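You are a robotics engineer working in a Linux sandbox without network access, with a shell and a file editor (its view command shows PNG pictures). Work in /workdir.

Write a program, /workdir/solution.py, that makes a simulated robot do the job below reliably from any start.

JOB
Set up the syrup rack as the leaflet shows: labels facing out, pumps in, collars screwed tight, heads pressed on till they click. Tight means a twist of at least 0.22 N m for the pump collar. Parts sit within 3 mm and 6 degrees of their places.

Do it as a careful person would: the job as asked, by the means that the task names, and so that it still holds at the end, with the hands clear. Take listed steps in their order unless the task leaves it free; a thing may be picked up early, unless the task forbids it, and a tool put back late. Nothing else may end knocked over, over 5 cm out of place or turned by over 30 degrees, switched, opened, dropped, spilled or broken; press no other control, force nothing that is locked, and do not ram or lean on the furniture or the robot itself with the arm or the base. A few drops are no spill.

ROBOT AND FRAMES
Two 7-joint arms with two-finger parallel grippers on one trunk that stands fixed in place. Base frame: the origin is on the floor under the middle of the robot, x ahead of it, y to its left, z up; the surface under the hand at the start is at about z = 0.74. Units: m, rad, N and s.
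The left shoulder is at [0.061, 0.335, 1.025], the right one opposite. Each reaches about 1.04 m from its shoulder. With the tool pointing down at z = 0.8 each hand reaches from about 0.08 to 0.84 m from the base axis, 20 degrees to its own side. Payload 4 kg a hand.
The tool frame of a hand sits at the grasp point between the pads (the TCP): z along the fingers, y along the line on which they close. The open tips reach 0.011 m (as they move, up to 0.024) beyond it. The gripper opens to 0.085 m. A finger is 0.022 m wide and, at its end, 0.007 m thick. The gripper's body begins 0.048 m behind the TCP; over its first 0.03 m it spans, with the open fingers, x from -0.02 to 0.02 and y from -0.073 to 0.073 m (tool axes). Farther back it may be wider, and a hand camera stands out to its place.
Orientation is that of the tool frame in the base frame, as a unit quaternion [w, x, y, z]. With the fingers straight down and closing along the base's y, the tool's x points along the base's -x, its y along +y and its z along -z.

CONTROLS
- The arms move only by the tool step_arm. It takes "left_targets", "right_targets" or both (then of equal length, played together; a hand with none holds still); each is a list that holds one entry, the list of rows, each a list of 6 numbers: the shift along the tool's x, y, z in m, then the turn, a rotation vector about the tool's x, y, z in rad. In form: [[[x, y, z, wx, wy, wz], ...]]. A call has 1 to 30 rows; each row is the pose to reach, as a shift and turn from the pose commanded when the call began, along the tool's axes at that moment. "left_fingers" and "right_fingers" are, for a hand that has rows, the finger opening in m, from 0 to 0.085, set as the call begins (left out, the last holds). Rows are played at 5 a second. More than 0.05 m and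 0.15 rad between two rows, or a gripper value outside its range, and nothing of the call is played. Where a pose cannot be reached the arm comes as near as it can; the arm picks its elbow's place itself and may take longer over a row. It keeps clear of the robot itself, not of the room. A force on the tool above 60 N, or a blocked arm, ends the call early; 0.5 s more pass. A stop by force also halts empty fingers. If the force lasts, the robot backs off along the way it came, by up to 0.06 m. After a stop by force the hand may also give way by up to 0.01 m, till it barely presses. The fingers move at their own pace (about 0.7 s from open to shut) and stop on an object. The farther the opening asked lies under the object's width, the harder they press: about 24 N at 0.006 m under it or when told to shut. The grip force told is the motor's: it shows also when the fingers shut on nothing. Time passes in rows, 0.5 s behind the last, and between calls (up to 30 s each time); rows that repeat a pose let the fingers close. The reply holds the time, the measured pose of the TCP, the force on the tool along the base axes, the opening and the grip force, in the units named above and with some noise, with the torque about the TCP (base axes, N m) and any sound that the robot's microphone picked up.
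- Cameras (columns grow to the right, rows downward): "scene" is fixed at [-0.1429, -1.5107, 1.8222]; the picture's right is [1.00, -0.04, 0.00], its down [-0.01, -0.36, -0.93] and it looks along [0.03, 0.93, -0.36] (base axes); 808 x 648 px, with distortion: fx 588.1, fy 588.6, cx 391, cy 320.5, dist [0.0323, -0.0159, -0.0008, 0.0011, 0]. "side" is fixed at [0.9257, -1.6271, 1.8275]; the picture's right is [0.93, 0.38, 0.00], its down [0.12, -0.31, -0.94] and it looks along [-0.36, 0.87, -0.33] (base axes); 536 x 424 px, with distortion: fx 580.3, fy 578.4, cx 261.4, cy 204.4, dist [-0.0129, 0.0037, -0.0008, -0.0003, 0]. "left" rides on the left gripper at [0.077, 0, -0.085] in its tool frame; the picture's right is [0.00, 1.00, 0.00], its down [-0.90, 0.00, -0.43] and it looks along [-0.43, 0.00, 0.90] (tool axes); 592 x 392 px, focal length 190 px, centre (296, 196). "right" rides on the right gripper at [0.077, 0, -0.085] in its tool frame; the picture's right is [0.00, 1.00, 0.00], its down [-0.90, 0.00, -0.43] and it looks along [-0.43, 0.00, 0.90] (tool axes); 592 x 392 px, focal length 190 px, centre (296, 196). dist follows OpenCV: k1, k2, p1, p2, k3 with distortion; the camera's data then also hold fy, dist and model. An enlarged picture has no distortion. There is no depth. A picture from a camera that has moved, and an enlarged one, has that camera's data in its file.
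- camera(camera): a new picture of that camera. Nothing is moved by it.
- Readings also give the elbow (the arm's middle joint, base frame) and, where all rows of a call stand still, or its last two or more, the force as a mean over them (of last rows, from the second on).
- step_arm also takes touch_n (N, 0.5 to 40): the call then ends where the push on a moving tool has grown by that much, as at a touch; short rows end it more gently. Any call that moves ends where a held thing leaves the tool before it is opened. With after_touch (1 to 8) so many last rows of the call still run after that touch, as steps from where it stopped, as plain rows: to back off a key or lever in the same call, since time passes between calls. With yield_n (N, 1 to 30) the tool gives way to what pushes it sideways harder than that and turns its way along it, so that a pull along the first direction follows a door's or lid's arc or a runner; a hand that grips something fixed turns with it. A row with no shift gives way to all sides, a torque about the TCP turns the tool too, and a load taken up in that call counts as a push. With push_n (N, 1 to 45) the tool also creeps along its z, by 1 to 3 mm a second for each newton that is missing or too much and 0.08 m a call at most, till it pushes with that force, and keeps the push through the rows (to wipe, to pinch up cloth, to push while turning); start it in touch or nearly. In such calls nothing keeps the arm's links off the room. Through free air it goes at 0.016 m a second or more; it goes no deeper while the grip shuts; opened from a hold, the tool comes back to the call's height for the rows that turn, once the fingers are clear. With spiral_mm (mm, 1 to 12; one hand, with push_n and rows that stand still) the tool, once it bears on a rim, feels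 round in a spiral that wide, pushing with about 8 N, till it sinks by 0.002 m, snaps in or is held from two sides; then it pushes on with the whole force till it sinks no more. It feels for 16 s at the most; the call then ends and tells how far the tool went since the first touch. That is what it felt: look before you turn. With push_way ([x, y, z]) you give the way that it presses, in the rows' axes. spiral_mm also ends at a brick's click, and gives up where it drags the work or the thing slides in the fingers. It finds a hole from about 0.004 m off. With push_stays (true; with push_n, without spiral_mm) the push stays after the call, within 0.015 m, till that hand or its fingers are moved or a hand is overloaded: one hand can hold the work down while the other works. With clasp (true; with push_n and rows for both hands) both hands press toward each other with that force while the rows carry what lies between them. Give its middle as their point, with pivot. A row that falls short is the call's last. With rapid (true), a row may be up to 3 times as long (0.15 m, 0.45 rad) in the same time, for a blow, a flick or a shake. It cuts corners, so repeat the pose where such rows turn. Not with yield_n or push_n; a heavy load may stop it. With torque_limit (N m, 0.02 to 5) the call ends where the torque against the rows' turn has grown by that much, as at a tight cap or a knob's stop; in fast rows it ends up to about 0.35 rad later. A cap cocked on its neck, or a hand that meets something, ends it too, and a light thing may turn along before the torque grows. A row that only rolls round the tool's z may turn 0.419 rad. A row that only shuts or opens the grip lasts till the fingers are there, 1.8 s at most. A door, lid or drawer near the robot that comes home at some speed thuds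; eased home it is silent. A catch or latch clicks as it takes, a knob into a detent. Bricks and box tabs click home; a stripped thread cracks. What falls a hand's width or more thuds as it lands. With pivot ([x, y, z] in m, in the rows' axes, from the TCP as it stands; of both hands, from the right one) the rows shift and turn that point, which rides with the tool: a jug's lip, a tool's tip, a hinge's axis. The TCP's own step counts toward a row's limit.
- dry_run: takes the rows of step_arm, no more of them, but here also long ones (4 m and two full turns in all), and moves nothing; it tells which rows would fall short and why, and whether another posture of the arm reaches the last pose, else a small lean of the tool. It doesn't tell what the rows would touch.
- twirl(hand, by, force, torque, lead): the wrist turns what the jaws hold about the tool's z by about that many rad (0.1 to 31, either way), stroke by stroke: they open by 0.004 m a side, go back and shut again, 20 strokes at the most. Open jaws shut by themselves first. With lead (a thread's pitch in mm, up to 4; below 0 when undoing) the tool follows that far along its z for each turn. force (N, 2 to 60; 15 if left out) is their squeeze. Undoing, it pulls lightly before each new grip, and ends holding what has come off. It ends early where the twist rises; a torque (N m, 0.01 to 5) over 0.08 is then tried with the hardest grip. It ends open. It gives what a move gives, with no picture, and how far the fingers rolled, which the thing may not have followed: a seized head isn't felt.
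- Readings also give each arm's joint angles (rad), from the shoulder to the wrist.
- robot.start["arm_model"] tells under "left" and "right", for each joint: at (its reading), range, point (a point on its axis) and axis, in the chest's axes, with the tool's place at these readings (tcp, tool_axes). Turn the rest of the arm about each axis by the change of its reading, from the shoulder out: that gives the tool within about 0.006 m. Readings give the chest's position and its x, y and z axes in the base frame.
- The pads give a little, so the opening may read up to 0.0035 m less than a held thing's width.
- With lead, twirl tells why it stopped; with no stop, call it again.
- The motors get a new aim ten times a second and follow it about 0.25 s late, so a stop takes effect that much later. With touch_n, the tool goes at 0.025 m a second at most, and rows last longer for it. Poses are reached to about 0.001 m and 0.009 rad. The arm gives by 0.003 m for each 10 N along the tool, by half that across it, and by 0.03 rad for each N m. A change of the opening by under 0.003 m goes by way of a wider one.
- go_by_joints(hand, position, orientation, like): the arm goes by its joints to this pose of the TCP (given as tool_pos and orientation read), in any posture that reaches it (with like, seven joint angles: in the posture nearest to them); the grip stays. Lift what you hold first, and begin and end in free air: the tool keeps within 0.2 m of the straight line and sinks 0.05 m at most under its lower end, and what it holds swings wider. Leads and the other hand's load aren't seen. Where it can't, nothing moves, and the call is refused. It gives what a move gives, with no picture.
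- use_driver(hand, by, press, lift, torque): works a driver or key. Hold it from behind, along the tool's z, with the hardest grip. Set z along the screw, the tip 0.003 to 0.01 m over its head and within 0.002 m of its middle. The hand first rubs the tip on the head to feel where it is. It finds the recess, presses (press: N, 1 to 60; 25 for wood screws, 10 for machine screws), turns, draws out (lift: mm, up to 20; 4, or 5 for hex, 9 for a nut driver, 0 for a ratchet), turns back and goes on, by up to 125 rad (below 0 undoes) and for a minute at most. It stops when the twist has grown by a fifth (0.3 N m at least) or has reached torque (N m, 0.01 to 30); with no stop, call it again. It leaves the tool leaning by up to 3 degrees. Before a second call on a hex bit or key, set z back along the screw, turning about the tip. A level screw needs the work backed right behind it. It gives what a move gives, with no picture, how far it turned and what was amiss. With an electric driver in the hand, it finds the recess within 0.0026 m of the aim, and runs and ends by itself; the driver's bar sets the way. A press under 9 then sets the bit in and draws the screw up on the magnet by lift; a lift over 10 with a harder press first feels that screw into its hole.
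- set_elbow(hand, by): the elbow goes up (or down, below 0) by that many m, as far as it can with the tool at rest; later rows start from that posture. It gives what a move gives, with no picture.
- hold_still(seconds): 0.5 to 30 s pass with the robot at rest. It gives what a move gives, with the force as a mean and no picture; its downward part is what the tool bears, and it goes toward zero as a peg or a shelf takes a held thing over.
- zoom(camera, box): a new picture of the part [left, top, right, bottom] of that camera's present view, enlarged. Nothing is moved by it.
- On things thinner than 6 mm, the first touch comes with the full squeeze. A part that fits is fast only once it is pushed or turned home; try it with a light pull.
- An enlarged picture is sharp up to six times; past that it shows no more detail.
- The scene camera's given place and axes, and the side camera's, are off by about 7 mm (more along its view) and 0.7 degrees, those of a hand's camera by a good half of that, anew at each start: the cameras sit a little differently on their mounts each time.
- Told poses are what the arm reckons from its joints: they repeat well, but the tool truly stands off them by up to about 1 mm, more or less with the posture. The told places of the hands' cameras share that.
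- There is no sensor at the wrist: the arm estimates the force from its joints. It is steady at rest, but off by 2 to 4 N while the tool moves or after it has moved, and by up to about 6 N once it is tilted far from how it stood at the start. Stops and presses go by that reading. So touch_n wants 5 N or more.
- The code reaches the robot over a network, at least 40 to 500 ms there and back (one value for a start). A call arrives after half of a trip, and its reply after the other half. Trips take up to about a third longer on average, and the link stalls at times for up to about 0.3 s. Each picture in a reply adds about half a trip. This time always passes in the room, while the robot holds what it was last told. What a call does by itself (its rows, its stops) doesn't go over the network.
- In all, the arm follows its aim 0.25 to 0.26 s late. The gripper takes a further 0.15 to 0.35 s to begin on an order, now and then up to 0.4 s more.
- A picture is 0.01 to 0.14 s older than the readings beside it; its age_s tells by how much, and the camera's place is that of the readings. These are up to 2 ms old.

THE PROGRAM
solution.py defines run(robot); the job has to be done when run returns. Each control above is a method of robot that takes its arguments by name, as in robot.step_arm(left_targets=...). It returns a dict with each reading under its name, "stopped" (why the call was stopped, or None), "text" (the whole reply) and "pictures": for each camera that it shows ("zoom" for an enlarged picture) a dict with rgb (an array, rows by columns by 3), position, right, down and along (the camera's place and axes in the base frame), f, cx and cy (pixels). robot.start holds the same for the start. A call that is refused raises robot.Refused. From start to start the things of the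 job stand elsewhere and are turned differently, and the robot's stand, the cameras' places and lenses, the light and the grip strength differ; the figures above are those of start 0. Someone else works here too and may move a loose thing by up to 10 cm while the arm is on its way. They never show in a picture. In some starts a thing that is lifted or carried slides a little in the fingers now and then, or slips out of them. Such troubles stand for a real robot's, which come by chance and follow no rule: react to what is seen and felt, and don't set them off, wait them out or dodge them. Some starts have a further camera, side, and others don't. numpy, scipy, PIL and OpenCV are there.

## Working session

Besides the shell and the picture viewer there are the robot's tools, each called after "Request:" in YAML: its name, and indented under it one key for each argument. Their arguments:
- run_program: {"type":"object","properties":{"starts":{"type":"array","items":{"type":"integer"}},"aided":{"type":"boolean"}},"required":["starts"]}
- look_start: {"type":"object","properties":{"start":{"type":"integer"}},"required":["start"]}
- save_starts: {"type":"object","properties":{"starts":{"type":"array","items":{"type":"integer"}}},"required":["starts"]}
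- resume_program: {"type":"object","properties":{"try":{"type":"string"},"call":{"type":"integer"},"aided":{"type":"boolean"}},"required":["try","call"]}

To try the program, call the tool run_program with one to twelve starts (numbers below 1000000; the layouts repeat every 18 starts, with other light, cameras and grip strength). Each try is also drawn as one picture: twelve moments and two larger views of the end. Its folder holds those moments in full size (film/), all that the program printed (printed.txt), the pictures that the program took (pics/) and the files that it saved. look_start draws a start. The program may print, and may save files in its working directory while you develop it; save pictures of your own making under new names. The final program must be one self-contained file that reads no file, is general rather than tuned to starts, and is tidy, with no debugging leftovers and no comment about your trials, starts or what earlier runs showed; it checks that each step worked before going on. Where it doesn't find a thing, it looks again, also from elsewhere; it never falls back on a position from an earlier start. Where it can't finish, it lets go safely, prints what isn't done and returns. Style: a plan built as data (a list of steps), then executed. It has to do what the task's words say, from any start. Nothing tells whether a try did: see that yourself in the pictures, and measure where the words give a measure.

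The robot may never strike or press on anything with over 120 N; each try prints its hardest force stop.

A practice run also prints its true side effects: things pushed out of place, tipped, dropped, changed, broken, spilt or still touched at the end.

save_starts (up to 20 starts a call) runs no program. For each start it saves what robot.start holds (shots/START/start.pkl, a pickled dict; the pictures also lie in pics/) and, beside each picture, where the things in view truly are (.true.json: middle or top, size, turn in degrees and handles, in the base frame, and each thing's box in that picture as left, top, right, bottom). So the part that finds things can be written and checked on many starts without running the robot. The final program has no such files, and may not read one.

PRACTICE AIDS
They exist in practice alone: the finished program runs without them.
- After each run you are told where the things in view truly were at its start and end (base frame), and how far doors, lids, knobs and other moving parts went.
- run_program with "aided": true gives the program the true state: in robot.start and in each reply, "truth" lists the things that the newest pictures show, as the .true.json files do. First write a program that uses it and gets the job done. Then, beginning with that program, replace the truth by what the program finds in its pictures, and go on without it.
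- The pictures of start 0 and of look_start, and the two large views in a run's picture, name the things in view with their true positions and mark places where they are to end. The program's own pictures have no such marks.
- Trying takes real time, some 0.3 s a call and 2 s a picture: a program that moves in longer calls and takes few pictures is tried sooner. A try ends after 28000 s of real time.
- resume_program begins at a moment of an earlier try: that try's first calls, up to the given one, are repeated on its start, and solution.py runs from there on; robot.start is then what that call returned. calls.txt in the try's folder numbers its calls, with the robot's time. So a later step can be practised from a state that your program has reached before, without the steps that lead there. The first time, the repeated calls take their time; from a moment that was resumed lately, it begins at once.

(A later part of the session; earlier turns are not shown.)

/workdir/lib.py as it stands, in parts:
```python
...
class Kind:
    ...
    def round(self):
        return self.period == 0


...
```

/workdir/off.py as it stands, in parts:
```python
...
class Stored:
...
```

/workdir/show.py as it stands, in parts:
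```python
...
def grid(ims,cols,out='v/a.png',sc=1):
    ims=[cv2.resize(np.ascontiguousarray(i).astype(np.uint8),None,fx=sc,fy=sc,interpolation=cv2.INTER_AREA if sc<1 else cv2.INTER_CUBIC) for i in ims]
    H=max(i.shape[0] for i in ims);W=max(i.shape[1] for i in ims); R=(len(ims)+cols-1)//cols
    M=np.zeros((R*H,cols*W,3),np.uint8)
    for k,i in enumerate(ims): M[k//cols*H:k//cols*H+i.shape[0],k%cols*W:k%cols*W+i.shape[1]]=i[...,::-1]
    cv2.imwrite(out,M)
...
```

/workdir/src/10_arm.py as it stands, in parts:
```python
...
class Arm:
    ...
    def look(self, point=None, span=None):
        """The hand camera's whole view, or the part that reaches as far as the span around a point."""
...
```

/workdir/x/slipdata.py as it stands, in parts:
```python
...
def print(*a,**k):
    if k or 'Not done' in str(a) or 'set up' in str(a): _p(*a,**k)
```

View /workdir/v/a.png

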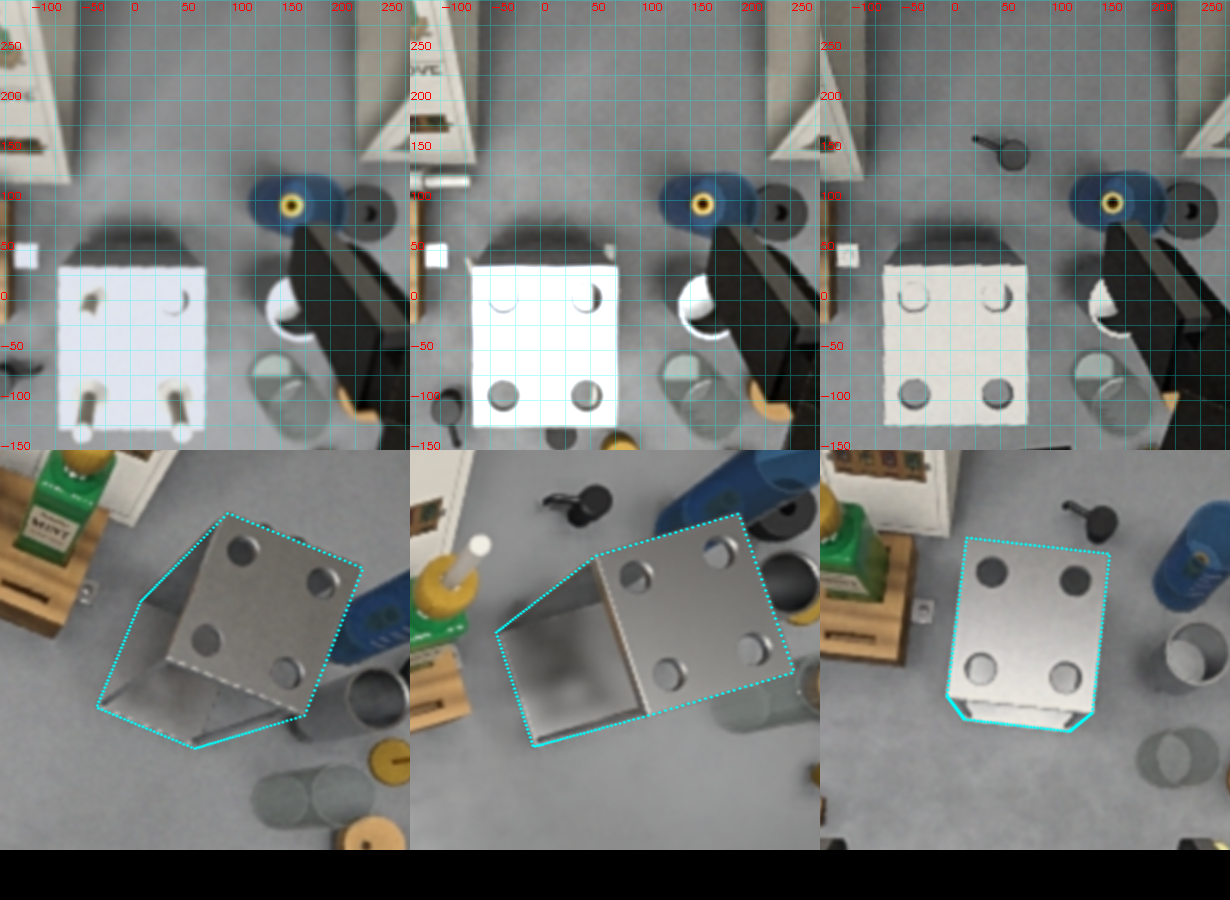

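```bash
cd /workdir
python3 - <<'EOF'
import glob,re,numpy as np,collections
D=collections.defaultdict(list)
for f in glob.glob('runs/01[67]_*/log.txt'):
    ph=''
    for l in open(f):
        if 'LEG' in l: ph='hover'; k=l.split()[1].split('.')[-1]; c=0; s=0
        if 'SETBACK' in l: ph=''
        m=re.match(r'    (remeasure|measure_load) \w+ (\w+) (\S+) (\[.*?\])',l)
        if m and ph:
            if m[1]=='measure_load':
                c+=1; key='hand%d'%c; ph='x'
                if c>2: continue
            elif ph=='hover': key='hover'
            elif m[2]!=k: key='seat:'+m[2]
            else: key='confirm'
            d=np.array(eval(m[4])); D[k,key].append([float(m[3]),np.hypot(d[0],d[1]),d[2],np.hypot(d[3],d[4]),abs(d[5])])
for k in sorted(D):
    A=np.array(D[k]); p=lambda i,q:'/'.join('%.2g'%x for x in np.percentile(A[:,i],q).round(2))
    print(*k,len(A),'match',p(0,[0,5,25,50]),'xy',p(1,[50,95,100]),*(['z',p(2,[5,50,95]),'tilt',p(3,[50,95])] if 'hand' in k[1] else []),'yaw',p(4,[50,95]))
EOF
python3 - <<'EOF'
import show,lib as l,numpy as np,cv2,off
s=off.Stored('runs/014_start9','bl'); a=s.look(np.array([.535,.0,.77]),.08).rgb
show.grid([a[100:300]],1)
EOF
```

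```text
bottle confirm 53 match 0.82/0.91/0.94/0.96 xy 0.63/1.2/1.5 yaw 0.3/1.6
bottle hand1 78 match 0.53/0.9/0.97/0.98 xy 0.81/1.7/2.9 z -0.12/0.8/1.4 tilt 0.22/0.96 yaw 0.1/0.31
bottle hand2 75 match 0.52/0.57/0.74/0.95 xy 1/5.2/9.8 z -3.5/-0.3/4.8 tilt 0.45/2.2 yaw 0.2/1.2
bottle hover 88 match 0.14/0.21/0.92/0.95 xy 0.78/4.2/5.4 yaw 0.75/2.1
bottle seat:rack 114 match 0.74/0.78/0.83/0.86 xy 0.44/2/3.3 yaw 0.1/0.3
collar confirm 43 match 0.78/0.79/0.85/0.88 xy 1.1/2.2/2.5 yaw 0/0
collar hand1 44 match 0.89/0.91/0.94/0.96 xy 0.73/1.7/1.8 z -0.48/0.15/0.99 tilt 0.5/1.4 yaw 0/0.1
collar hand2 44 match 0.88/0.89/0.91/0.94 xy 0.2/0.82/0.99 z -0.19/0.1/0.4 tilt 0.6/2.4 yaw 0/0.1
collar hover 46 match 0.22/0.92/0.95/0.97 xy 1.5/3.3/5 yaw 0/0
collar seat:stem 48 match 0.59/0.59/0.67/0.73 xy 0.98/2.1/4.7 yaw 0/0
head confirm 41 match 0.55/0.87/0.92/0.94 xy 0.63/1.3/5.6 yaw 0.2/0.7
head hand1 46 match 0.86/0.91/0.95/0.96 xy 0.8/1.3/1.7 z -2/-1.4/-0.82 tilt 0.41/1 yaw 0.2/0.85
head hand2 44 match 0.88/0.92/0.94/0.96 xy 0.12/0.59/0.71 z -0.6/-0.3/-0.1 tilt 0.32/1.4 yaw 0.1/0.2
head hover 48 match 0.05/0.87/0.95/0.96 xy 1.1/2.6/4.4 yaw 0.6/4.1
head seat:stem 41 match 0.69/1/1/1 xy 1.6/2.6/3.1 yaw 0/0
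stem confirm 44 match 0.26/0.37/0.54/0.65 xy 0.72/1.7/4.2 yaw 0/0
stem hand1 69 match 0.77/0.86/0.94/0.97 xy 0.78/1.4/1.8 z 0/1.2/2.2 tilt 0.28/0.87 yaw 0/0
stem hand2 69 match 0.55/0.62/0.79/0.9 xy 0.22/2.4/2.7 z -1.5/0.3/1.9 tilt 0.4/1.3 yaw 0/0
stem hover 70 match 0.54/0.67/0.77/0.84 xy 1.1/3/3.9 yaw 0/0
stem seat:bottle 131 match 0.79/0.89/0.96/0.97 xy 0.4/1.6/2.3 yaw 0.3/1.6
tag confirm 55 match 0.46/0.77/0.82/0.86 xy 0.89/1.6/3.4 yaw 0.1/0.63
tag hand1 60 match 0.64/0.83/0.91/0.96 xy 1.2/2.5/3.6 z -4.7/-3.5/-0.76 tilt 0.2/0.55 yaw 0.1/0.5
tag hand2 58 match 0.5/0.77/0.96/0.98 xy 0.22/2.4/3.7 z -4.7/-0.7/0.83 tilt 0.14/1.4 yaw 0/0.2
tag hover 61 match 0.67/0.72/0.77/0.83 xy 1.4/3/4.9 yaw 0.1/0.3
tag seat:rack 62 match 0.72/0.73/0.78/0.83 xy 0.82/2.8/3.3 yaw 0/0.2
```

View /workdir/v/a.png

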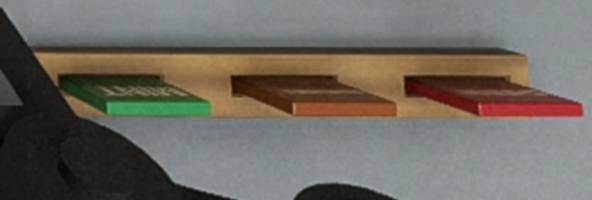

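```bash
cd /workdir && ls && wc -l src/*.py
```

```text
all.txt
ba.py
base.py
build.sh
dbg.sh
dump.py
ed.py
fake.py
g0.py
g1.py
grip.pkl
iktest.py
lab.npy
lab.py
lg.sh
lib.py
libx.py
lint.py
mont.py
moved.py
o1.txt
o2.txt
off.py
pics
runs
sh2.py
shots
show.py
slides.py
solution.py
src
start0
summ.py
t.py
t1.py
top0.py
v
x
   93 src/00_head.py
  187 src/10_arm.py
  128 src/20_vision.py
  197 src/30_shapes.py
   87 src/35_parts.py
  129 src/40_find.py
  241 src/50_plan.py
  135 src/60_scene.py
  218 src/70_hands.py
  207 src/80_job.py
 1622 total
```

```bash
cd /workdir && cat src/00_head.py src/10_arm.py src/20_vision.py
```

```text
"""Sets up the syrup rack as its leaflet shows: bottles, pump stems, collars, heads, tags.

The rack stands at the edge of the arms' reach, so parts are taken with a leaning hand whose
camera looks down on them. Each part is measured before it is gripped, in the fingers, and in
its place.
"""
from contextlib import suppress
from dataclasses import dataclass
from functools import cache, cached_property
from itertools import cycle

import cv2
import numpy as np
from scipy.spatial import ConvexHull, Delaunay
from scipy.spatial.transform import Rotation

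TABLE_Z = 0.74
UP = np.array([0.0, 0.0, 1.0])
OPEN = 0.085


# ---------------------------------------------------------------------------- poses

def turn(vector):
    vector = np.asarray(vector, float)
    return Rotation.from_rotvec(vector.reshape(-1, 3)).as_matrix().reshape(vector.shape + (3,))


def turn_of(matrix):
    return Rotation.from_matrix(matrix).as_rotvec()


def pose(position, axes=np.eye(3)):
    position, axes = np.asarray(position, float), np.asarray(axes, float)
    out = np.zeros(np.broadcast_shapes(position.shape[:-1], axes.shape[:-2]) + (4, 4))
    out[..., :3, :3], out[..., :3, 3], out[..., 3, 3] = axes, position, 1.0
    return out


def upright(x, y, z, yaw=0.0):
    return pose([x, y, z], turn(UP * yaw))


def inverse(frame):
    return np.linalg.inv(frame)


def apply(frame, points):
    points = np.asarray(points, float)
    if points.ndim == 1:
        return frame[..., :3, :3] @ points + frame[..., :3, 3]
    return points @ np.swapaxes(frame[..., :3, :3], -1, -2) + frame[..., None, :3, 3]


def shifted(frame, shift):
    return pose(frame[..., :3, 3] + shift, frame[..., :3, :3])


def turned_about(frame, point, vector):
    spin = turn(vector)
    return pose(point - spin @ point, spin) @ frame


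def wrap(angle, period=2 * np.pi):
    return (angle + period / 2) % period - period / 2


def yaw_of(frame):
    return np.arctan2(frame[..., 1, 0] - frame[..., 0, 1], frame[..., 0, 0] + frame[..., 1, 1])


def tilt_of(frame):
    return np.arccos(np.clip(frame[..., 2, 2], -1, 1))


def length(vectors):
    return np.linalg.norm(vectors, axis=-1)


def unit(vectors):
    return vectors / np.maximum(length(vectors), 1e-12)[..., None]


def leaning(heading, lean):
    """Tool axes that point down and out along a heading, with the camera on the upper side."""
    heading, lean = np.broadcast_arrays(heading, lean)
    return (turn(heading[..., None] * UP) @ turn(lean[..., None] * np.array([0.0, -1.0, 0.0]))
            @ np.diag([1.0, -1.0, -1.0]))


class Setback(Exception):
    """A step did not go as planned; it may be tried again."""


# ---------------------------------------------------------------------------- arms

ROW_SHIFT, ROW_TURN = 0.046, 0.14
ELBOW_UP = [0.0, 0.0, 0.0, 1.8, 0.0, 0.9, 0.0]
WRIST_TO_TCP, UPPER_ARM, FOREARM = 0.3095, 0.4208, 0.3143


class Arm:
    """One arm: its readings, its kinematics and the rows that move it."""

    def __init__(self, rig, name):
        start = rig.robot.start
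        model = start["arm_model"][name]
        chest = pose(start["chest position"], np.array(start["chest axes"]).T)
        self.rig, self.name = rig, name
        self.zero, self.limits = np.array(model["at"]), np.array(model["range"])
        self.points = apply(chest, model["point"])
        self.axes = unit(np.array(model["axis"]) @ chest[:3, :3].T)
        self.crosses = np.cross(np.eye(3), self.axes[:, None])
        self.tip = chest @ pose(model["tcp"], Rotation.from_matrix(np.array(model["tool_axes"]).T).as_matrix())
        self.shoulder = np.r_[self.points[0, :2], self.points[1, 2]]
        self.side = np.sign(self.shoulder[1])
        self.aim = self.tool
        self.mount, self.gains = np.zeros(6), np.ones(3)
        self.home = pose([0.36, 0.57 * self.side, TABLE_Z + 0.36], leaning(0.5 * self.side, 0.3))

    def reading(self, key):
        return np.array(self.rig.reply[f"{self.name}_{key}"], float)

    @property
    def tool(self):
        return pose(self.reading("tool_pos"), Rotation.from_quat(np.roll(self.reading("orientation"), -1)).as_matrix())

    @property
    def joints(self):
        return self.reading("joint angles")

    @property
    def gap(self):
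        return float(self.reading("finger_gap"))

    @property
    def force(self):
        return self.reading("ft_force")

    def chain(self, joints):
        """Tool pose, joint places and joint axes for joint angles of shape (n, 7)."""
        angles = (joints - self.zero)[..., None, None]
        spins = np.eye(3) + np.sin(angles) * self.crosses + (1 - np.cos(angles)) * (self.crosses @ self.crosses)
        links = pose(self.points - (spins @ self.points[..., None])[..., 0], spins)
        for i in range(1, 7):
            links[:, i] = links[:, i - 1] @ links[:, i]
        points = (links[..., :3, :3] @ self.points[..., None])[..., 0] + links[..., :3, 3]
        return links[:, 6] @ self.tip, points, (links[..., :3, :3] @ self.axes[..., None])[..., 0]

    def follow(self, joints, paths):
        """Joint angles (n, steps, 7) along tool paths (n, steps, 4, 4), and whether each path is kept to."""
        joints = np.tile(joints, (len(paths), 1)) if np.ndim(joints) == 1 else joints
        track, kept = [], np.ones(len(paths), bool)
        for goal in np.swapaxes(paths, 0, 1):
            for share in (0.5, 1.0, 1.0):
                tool, points, axes = self.chain(joints)
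                jacobian = np.concatenate([np.cross(axes, tool[:, None, :3, 3] - points), axes], -1)
                error = np.c_[goal[:, :3, 3] - tool[:, :3, 3],
                              np.cross(tool[:, :3, :3], goal[:, :3, :3], axis=1).sum(-1) / 2]
                normal = np.swapaxes(jacobian, 1, 2) @ jacobian + 1e-5 * np.eye(6)
                step = (jacobian @ np.linalg.solve(normal, error[..., None]))[..., 0]
                joints = joints + share * np.clip(step, -1, 1)
            kept &= abs(step).max(1) < 0.06
            kept &= ((joints > self.limits[:, 0] + 0.06) & (joints < self.limits[:, 1] - 0.06)).all(1)
            track.append(joints)
        return np.stack(track, 1), kept

    def wrist(self, tools):
        return tools[..., :3, 3] - WRIST_TO_TCP * tools[..., :3, 2] - self.shoulder

    def coordinates(self, tool):
        """Place, lean and heading of a tool pose. Paths that are straight in these keep a load upright."""
        back = -tool[:3, 2]
        swing = unit(np.cross(UP, back)) * np.arccos(np.clip(back[2], -1, 1))
        flat = turn(-swing) @ tool[:3, 0]
        wrist = self.wrist(tool)
        bearing = np.arctan2(wrist[1], wrist[0])
        heading = bearing + wrap(np.arctan2(flat[1], flat[0]) - bearing)
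        return np.r_[tool[:3, 3], turn(-UP * heading) @ swing, heading]

    def path(self, stops, speed=1.0):
        """Tool poses, one per row, through the stops; the first stop is where the path begins."""
        rows = []
        for first, last in zip(stops, stops[1:]):
            a, b = self.coordinates(first), self.coordinates(last)
            angle = np.hypot(length(b[3:6] - a[3:6]), b[6] - a[6]) + abs(np.cross(a[3:6], b[3:6])[2]) / 2
            count = int(np.ceil(max(length(b[:3] - a[:3]) / ROW_SHIFT, angle / ROW_TURN, 0.01) / speed))
            way = a + (b - a) * np.linspace(0, 1, count + 1)[1:, None]
            rows.append(pose(way[:, :3], turn(way[:, 6:] * UP) @ turn(way[:, 3:6]) @ leaning(0.0, 0.0)))
        return np.concatenate(rows)

    def rows(self, poses):
        steps = inverse(self.aim) @ np.asarray(poses)
        return [np.c_[steps[:, :3, 3], turn_of(steps[:, :3, :3])].tolist()]

    def play(self, poses, fingers=None, **options):
        return self.rig.play({self: poses}, {self: fingers}, **options)

    def go(self, *stops, speed=1.0, rest=0, **options):
        rows = self.path([self.aim, *stops], speed)
        return self.play(list(rows) + [rows[-1]] * rest, **options)

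    def exact(self, goal):
        """The aim that brings the measured tool pose to the goal."""
        return goal @ inverse(self.tool) @ self.aim

    def settle(self, goal):
        """Brings the measured tool pose closely to a goal nearby."""
        for _ in range(3):
            stop = self.go(self.exact(goal), speed=0.4, rest=1)
            miss = inverse(goal) @ self.tool
            if stop or length(miss[:3, 3]) < 0.0006 and length(turn_of(miss[:3, :3])) < 0.007:
                break
        return stop

    def set_fingers(self, gap):
        return self.play([self.aim], gap)

    def go_by_joints(self, goal):
        """Goes to a pose in the posture with the elbow up; tells whether that could be done."""
        quaternion = np.roll(Rotation.from_matrix(goal[:3, :3]).as_quat(), 1)
        try:
            self.rig.reply = self.rig.robot.go_by_joints(hand=self.name, position=goal[:3, 3].tolist(),
                                                         orientation=quaternion.tolist(), like=ELBOW_UP)
        except self.rig.robot.Refused:
            return False
        self.aim = self.tool
        return length(self.aim[:3, 3] - goal[:3, 3]) < 0.01

    def picture(self):
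        return self.rig.robot.camera(camera=self.name)["pictures"][self.name]

    def look(self, point=None, span=None):
        """The hand camera's whole view, or the part that reaches as far as the span around a point."""
        if point is None:
            return View(self.picture(), self.mount, self.gap, self.gains)
        whole = self.rig.robot.start["pictures"][self.name]
        full = np.array(np.shape(whole["rgb"])[1::-1])
        local = apply(inverse(self.tool @ CAMERA @ mounted(self.mount)), point)
        scale = whole["f"] / max(local[2], 0.02)
        size = (full * np.clip(2 * span * scale / full[1], 0.18, 0.9)).astype(int)
        corner = np.clip((full - size) / 2 + scale * local[:2], 0, full - size).astype(int)
        reply = self.rig.robot.zoom(camera=self.name, box=np.r_[corner, corner + size].tolist())
        return View(reply["pictures"]["zoom"], self.mount, self.gap, self.gains)


class Rig:
    """The robot's two arms and its newest readings."""

    def __init__(self, robot):
        self.robot, self.reply, self.sounds = robot, robot.start, []
        self.arms = [Arm(self, "left"), Arm(self, "right")]

    def other(self, arm):
        return self.arms[1 - self.arms.index(arm)]

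    def play(self, paths, fingers=None, **options):
        """Plays tool poses on one arm or both; returns why the move ended early, or None."""
        count = max(len(poses) for poses in paths.values())
        paths = {arm: list(poses) + [poses[-1]] * (count - len(poses)) for arm, poses in paths.items()}
        for begin in range(0, count, 30):
            call = dict(options)
            for arm, poses in paths.items():
                call[arm.name + "_targets"] = arm.rows(poses[begin:begin + 30])
                if begin == 0 and fingers and fingers.get(arm) is not None:
                    call[arm.name + "_fingers"] = float(np.clip(fingers[arm], 0, OPEN))
            self.reply = self.robot.step_arm(**call)
            self.sounds.append(str(self.reply.get("heard", "")))
            stop = self.reply["stopped"] or next((key for key in self.reply if "out of reach" in key), None)
            for arm, poses in paths.items():
                if stop or "push_n" in options:
                    arm.aim = arm.tool
                else:
                    aim = poses[begin:begin + 30][-1]
                    miss = inverse(aim) @ arm.tool
                    arm.aim = aim @ pose(0.25 * miss[:3, 3], turn(0.25 * turn_of(miss[:3, :3])))
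            if stop:
                return stop
        return None


# ---------------------------------------------------------------------------- cameras

CAMERA = pose([0.0769, 0.0, -0.0844], turn([0.0, -0.4445, 0.0]) @ turn(UP * np.pi / 2))
MOUNT_SPREAD = np.array([0.003, 0.003, 0.005, 0.006, 0.006, 0.006])

# Straight edges of the open gripper's outline, for the finger at +y (tool frame, mm).
GRIPPER_EDGES = np.array([
    [-10.99, 42.69, 8.33, -10.98, 42.64, -25.21], [9.94, 50.32, 8.95, 9.67, 43.83, 9.35],
    [5.99, 42.44, 10.82, -6.01, 42.30, 10.51], [17.27, 29.42, -66.82, 17.33, 38.58, -56.05],
    [-11.68, 61.50, -42.37, -11.97, 59.75, -57.12], [12.02, 70.52, -64.05, 12.03, 73.25, -42.70],
    [7.16, 66.27, -33.09, 6.91, 61.27, -31.02], [7.35, 55.47, -22.47, 6.82, 55.77, -8.77],
    [10.21, 11.30, -48.20, 10.09, 6.90, -48.28]]).reshape(-1, 2, 3) / 1000


def mounted(mount):
    return pose(mount[:3], turn(mount[3:6]))


class View:
    """A hand camera's picture, with its place corrected for the mount and its colours for the cast."""

    def __init__(self, picture, mount, gap, gains=1.0):
        axes = np.stack([picture["right"], picture["down"], picture["along"]], 1)
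        told = pose(picture["position"], Rotation.from_matrix(axes).as_matrix())
        self.tool, self.gap = told @ inverse(CAMERA), gap
        self.frame = told @ mounted(mount)
        self.eye = self.frame[:3, 3]
        self.focal, self.centre = picture["f"], np.array([picture["cx"], picture["cy"]]) - 0.5
        self.rgb = cv2.GaussianBlur(np.float32(np.multiply(picture["rgb"], gains)), (0, 0), 0.7)
        self.size = np.array(self.rgb.shape[1::-1])

    @cached_property
    def slopes(self):
        down, across = np.gradient(np.log(self.rgb + 25), axis=(0, 1))
        return across, down

    def project(self, points):
        local = (points - self.eye) @ self.frame[:3, :3]
        return self.centre + self.focal * local[..., :2] / np.maximum(local[..., 2:], 0.004)

    def ray(self, pixels):
        flat = (np.asarray(pixels, float) - self.centre) / self.focal
        return np.concatenate([flat, np.ones_like(flat[..., :1])], -1) @ self.frame[:3, :3].T

    def hit(self, pixels, height):
        """Where the pixels' rays meet the level plane at that height."""
        rays = self.ray(pixels)
        return self.eye + rays * ((height - self.eye[2]) / np.minimum(rays[..., 2:], -1e-3))

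    def shows(self, pixels, margin=1):
        return ((pixels >= margin) & (pixels <= self.size - 1 - margin)).all(-1)


def sample(image, pixels, how=cv2.INTER_LINEAR):
    grid = np.asarray(pixels, np.float32)
    if grid.ndim == 2:
        return sample(image, grid[None], how)[0]
    return cv2.remap(image, grid, None, how, borderMode=cv2.BORDER_REPLICATE)


def peaks(strength, offsets, weight=1.0):
    """Offset and height of the best peak in each row of edge strengths."""
    before, here, after = strength[:, :-2], strength[:, 1:-1], strength[:, 2:]
    score = np.where((here > before) & (here >= after), (strength * weight)[:, 1:-1], 0)
    row, at = np.arange(len(strength)), score.argmax(1)
    a, b, c = before[row, at], here[row, at], after[row, at]
    fine = np.clip(0.5 * (a - c) / np.minimum(a - 2 * b + c, -1e-9), -1, 1)
    return offsets[at + 1] + fine * (offsets[1] - offsets[0]), np.where(score[row, at] > 0, b, 0)


def best_shift(strength, offsets, jacobian, spread, count=500):
    """The change of parameters that lays the most outline points on edges, by shrinking random search."""
    random = np.random.default_rng(0)
    mean, scatter = np.zeros(len(spread)), np.diag(np.square(spread))
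    step = offsets[1] - offsets[0]
    for blur in np.geomspace(max(len(offsets) / 16, 1), 0.8, 6):
        soft = np.pad(cv2.GaussianBlur(strength, (0, 1), blur), ((0, 0), (1, 1)))
        tries = random.multivariate_normal(mean, scatter, count)
        at = np.clip(np.round((tries @ jacobian.T - offsets[0]) / step).astype(int) + 1, 0, len(offsets) + 1)
        good = tries[np.argsort(-soft[np.arange(len(soft)), at].sum(1))[:count // 12]]
        mean, scatter = good.mean(0), 1.3 * np.atleast_2d(np.cov(good.T))
    return mean


def robust_step(jacobian, misses, weights, offset, spread, scale):
    """Gauss-Newton step that shrugs off outliers and holds the parameters near their first guess."""
    step, prior = np.zeros(len(spread)), 1 / np.square(spread)
    for widen in (3, 2, 1, 1):
        share = weights / (1 + ((misses - jacobian @ step) / (scale * widen)) ** 2) ** 2 / scale ** 2
        step = np.linalg.solve((jacobian.T * share) @ jacobian + np.diag(prior),
                               (jacobian.T * share) @ misses - prior * offset)
    return step


def calibrate_mount(pictures):
    """How the hand camera sits on its mount, from the open gripper's outline; also the share of edges found."""
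    counts = np.maximum(4, (length(GRIPPER_EDGES[:, 1] - GRIPPER_EDGES[:, 0]) * 1000).astype(int).clip(0, 20))
    points = np.concatenate([np.linspace(a, b, n) for (a, b), n in zip(GRIPPER_EDGES, counts)])
    ahead = points + np.repeat(GRIPPER_EDGES[:, 1] - GRIPPER_EDGES[:, 0], counts, 0) * 0.01
    mirror = np.array([1, -1, 1])
    points, ahead = np.r_[points, ahead * mirror], np.r_[ahead, points * mirror]
    views = [View(picture, np.zeros(6), OPEN) for picture in pictures]

    def pixels(mount, where):
        local = apply(inverse(CAMERA @ mounted(mount)), where)
        return np.concatenate([view.centre + view.focal * local[:, :2] / local[:, 2:] for view in views])

    mount = np.zeros(6)
    for reach, share in ((26, 1.0), (8, 0.4), (3, 0), (2, 0), (2, 0)):
        at = pixels(mount, points)
        normals = unit(pixels(mount, ahead) - at) @ np.array([[0, 1], [-1, 0]])
        jacobian = np.stack([((pixels(mount + 1e-5 * e, points) - at) * normals).sum(1) / 1e-5 for e in np.eye(6)], 1)
        offsets = np.arange(-reach, reach + 0.1, 0.5)
        lines = np.split(at[:, None] + normals[:, None] * offsets[:, None], len(views))
        grey = np.concatenate([sample(v.rgb.mean(-1), line, cv2.INTER_CUBIC) for v, line in zip(views, lines)])
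        inside = np.concatenate([v.shows(line) for v, line in zip(views, lines)])
        if share:
            rise = np.gradient(np.log(grey.clip(0) + 10), axis=1).clip(0) * inside
            mount += best_shift(rise / (rise + 0.1), offsets, jacobian, MOUNT_SPREAD * share, 700)
        else:
            misses, height = peaks(np.gradient(grey, axis=1), offsets)
            found = (height > 3) & inside.all(1)
            with_bias = np.c_[jacobian, np.ones(len(misses))]
            step = robust_step(with_bias, misses, 0.3 * found, np.r_[mount, 0], np.r_[MOUNT_SPREAD, 0.3], 0.35)
            mount += step[:6]
    return mount, np.mean(found & (abs(misses - with_bias @ step) < 0.6))
```

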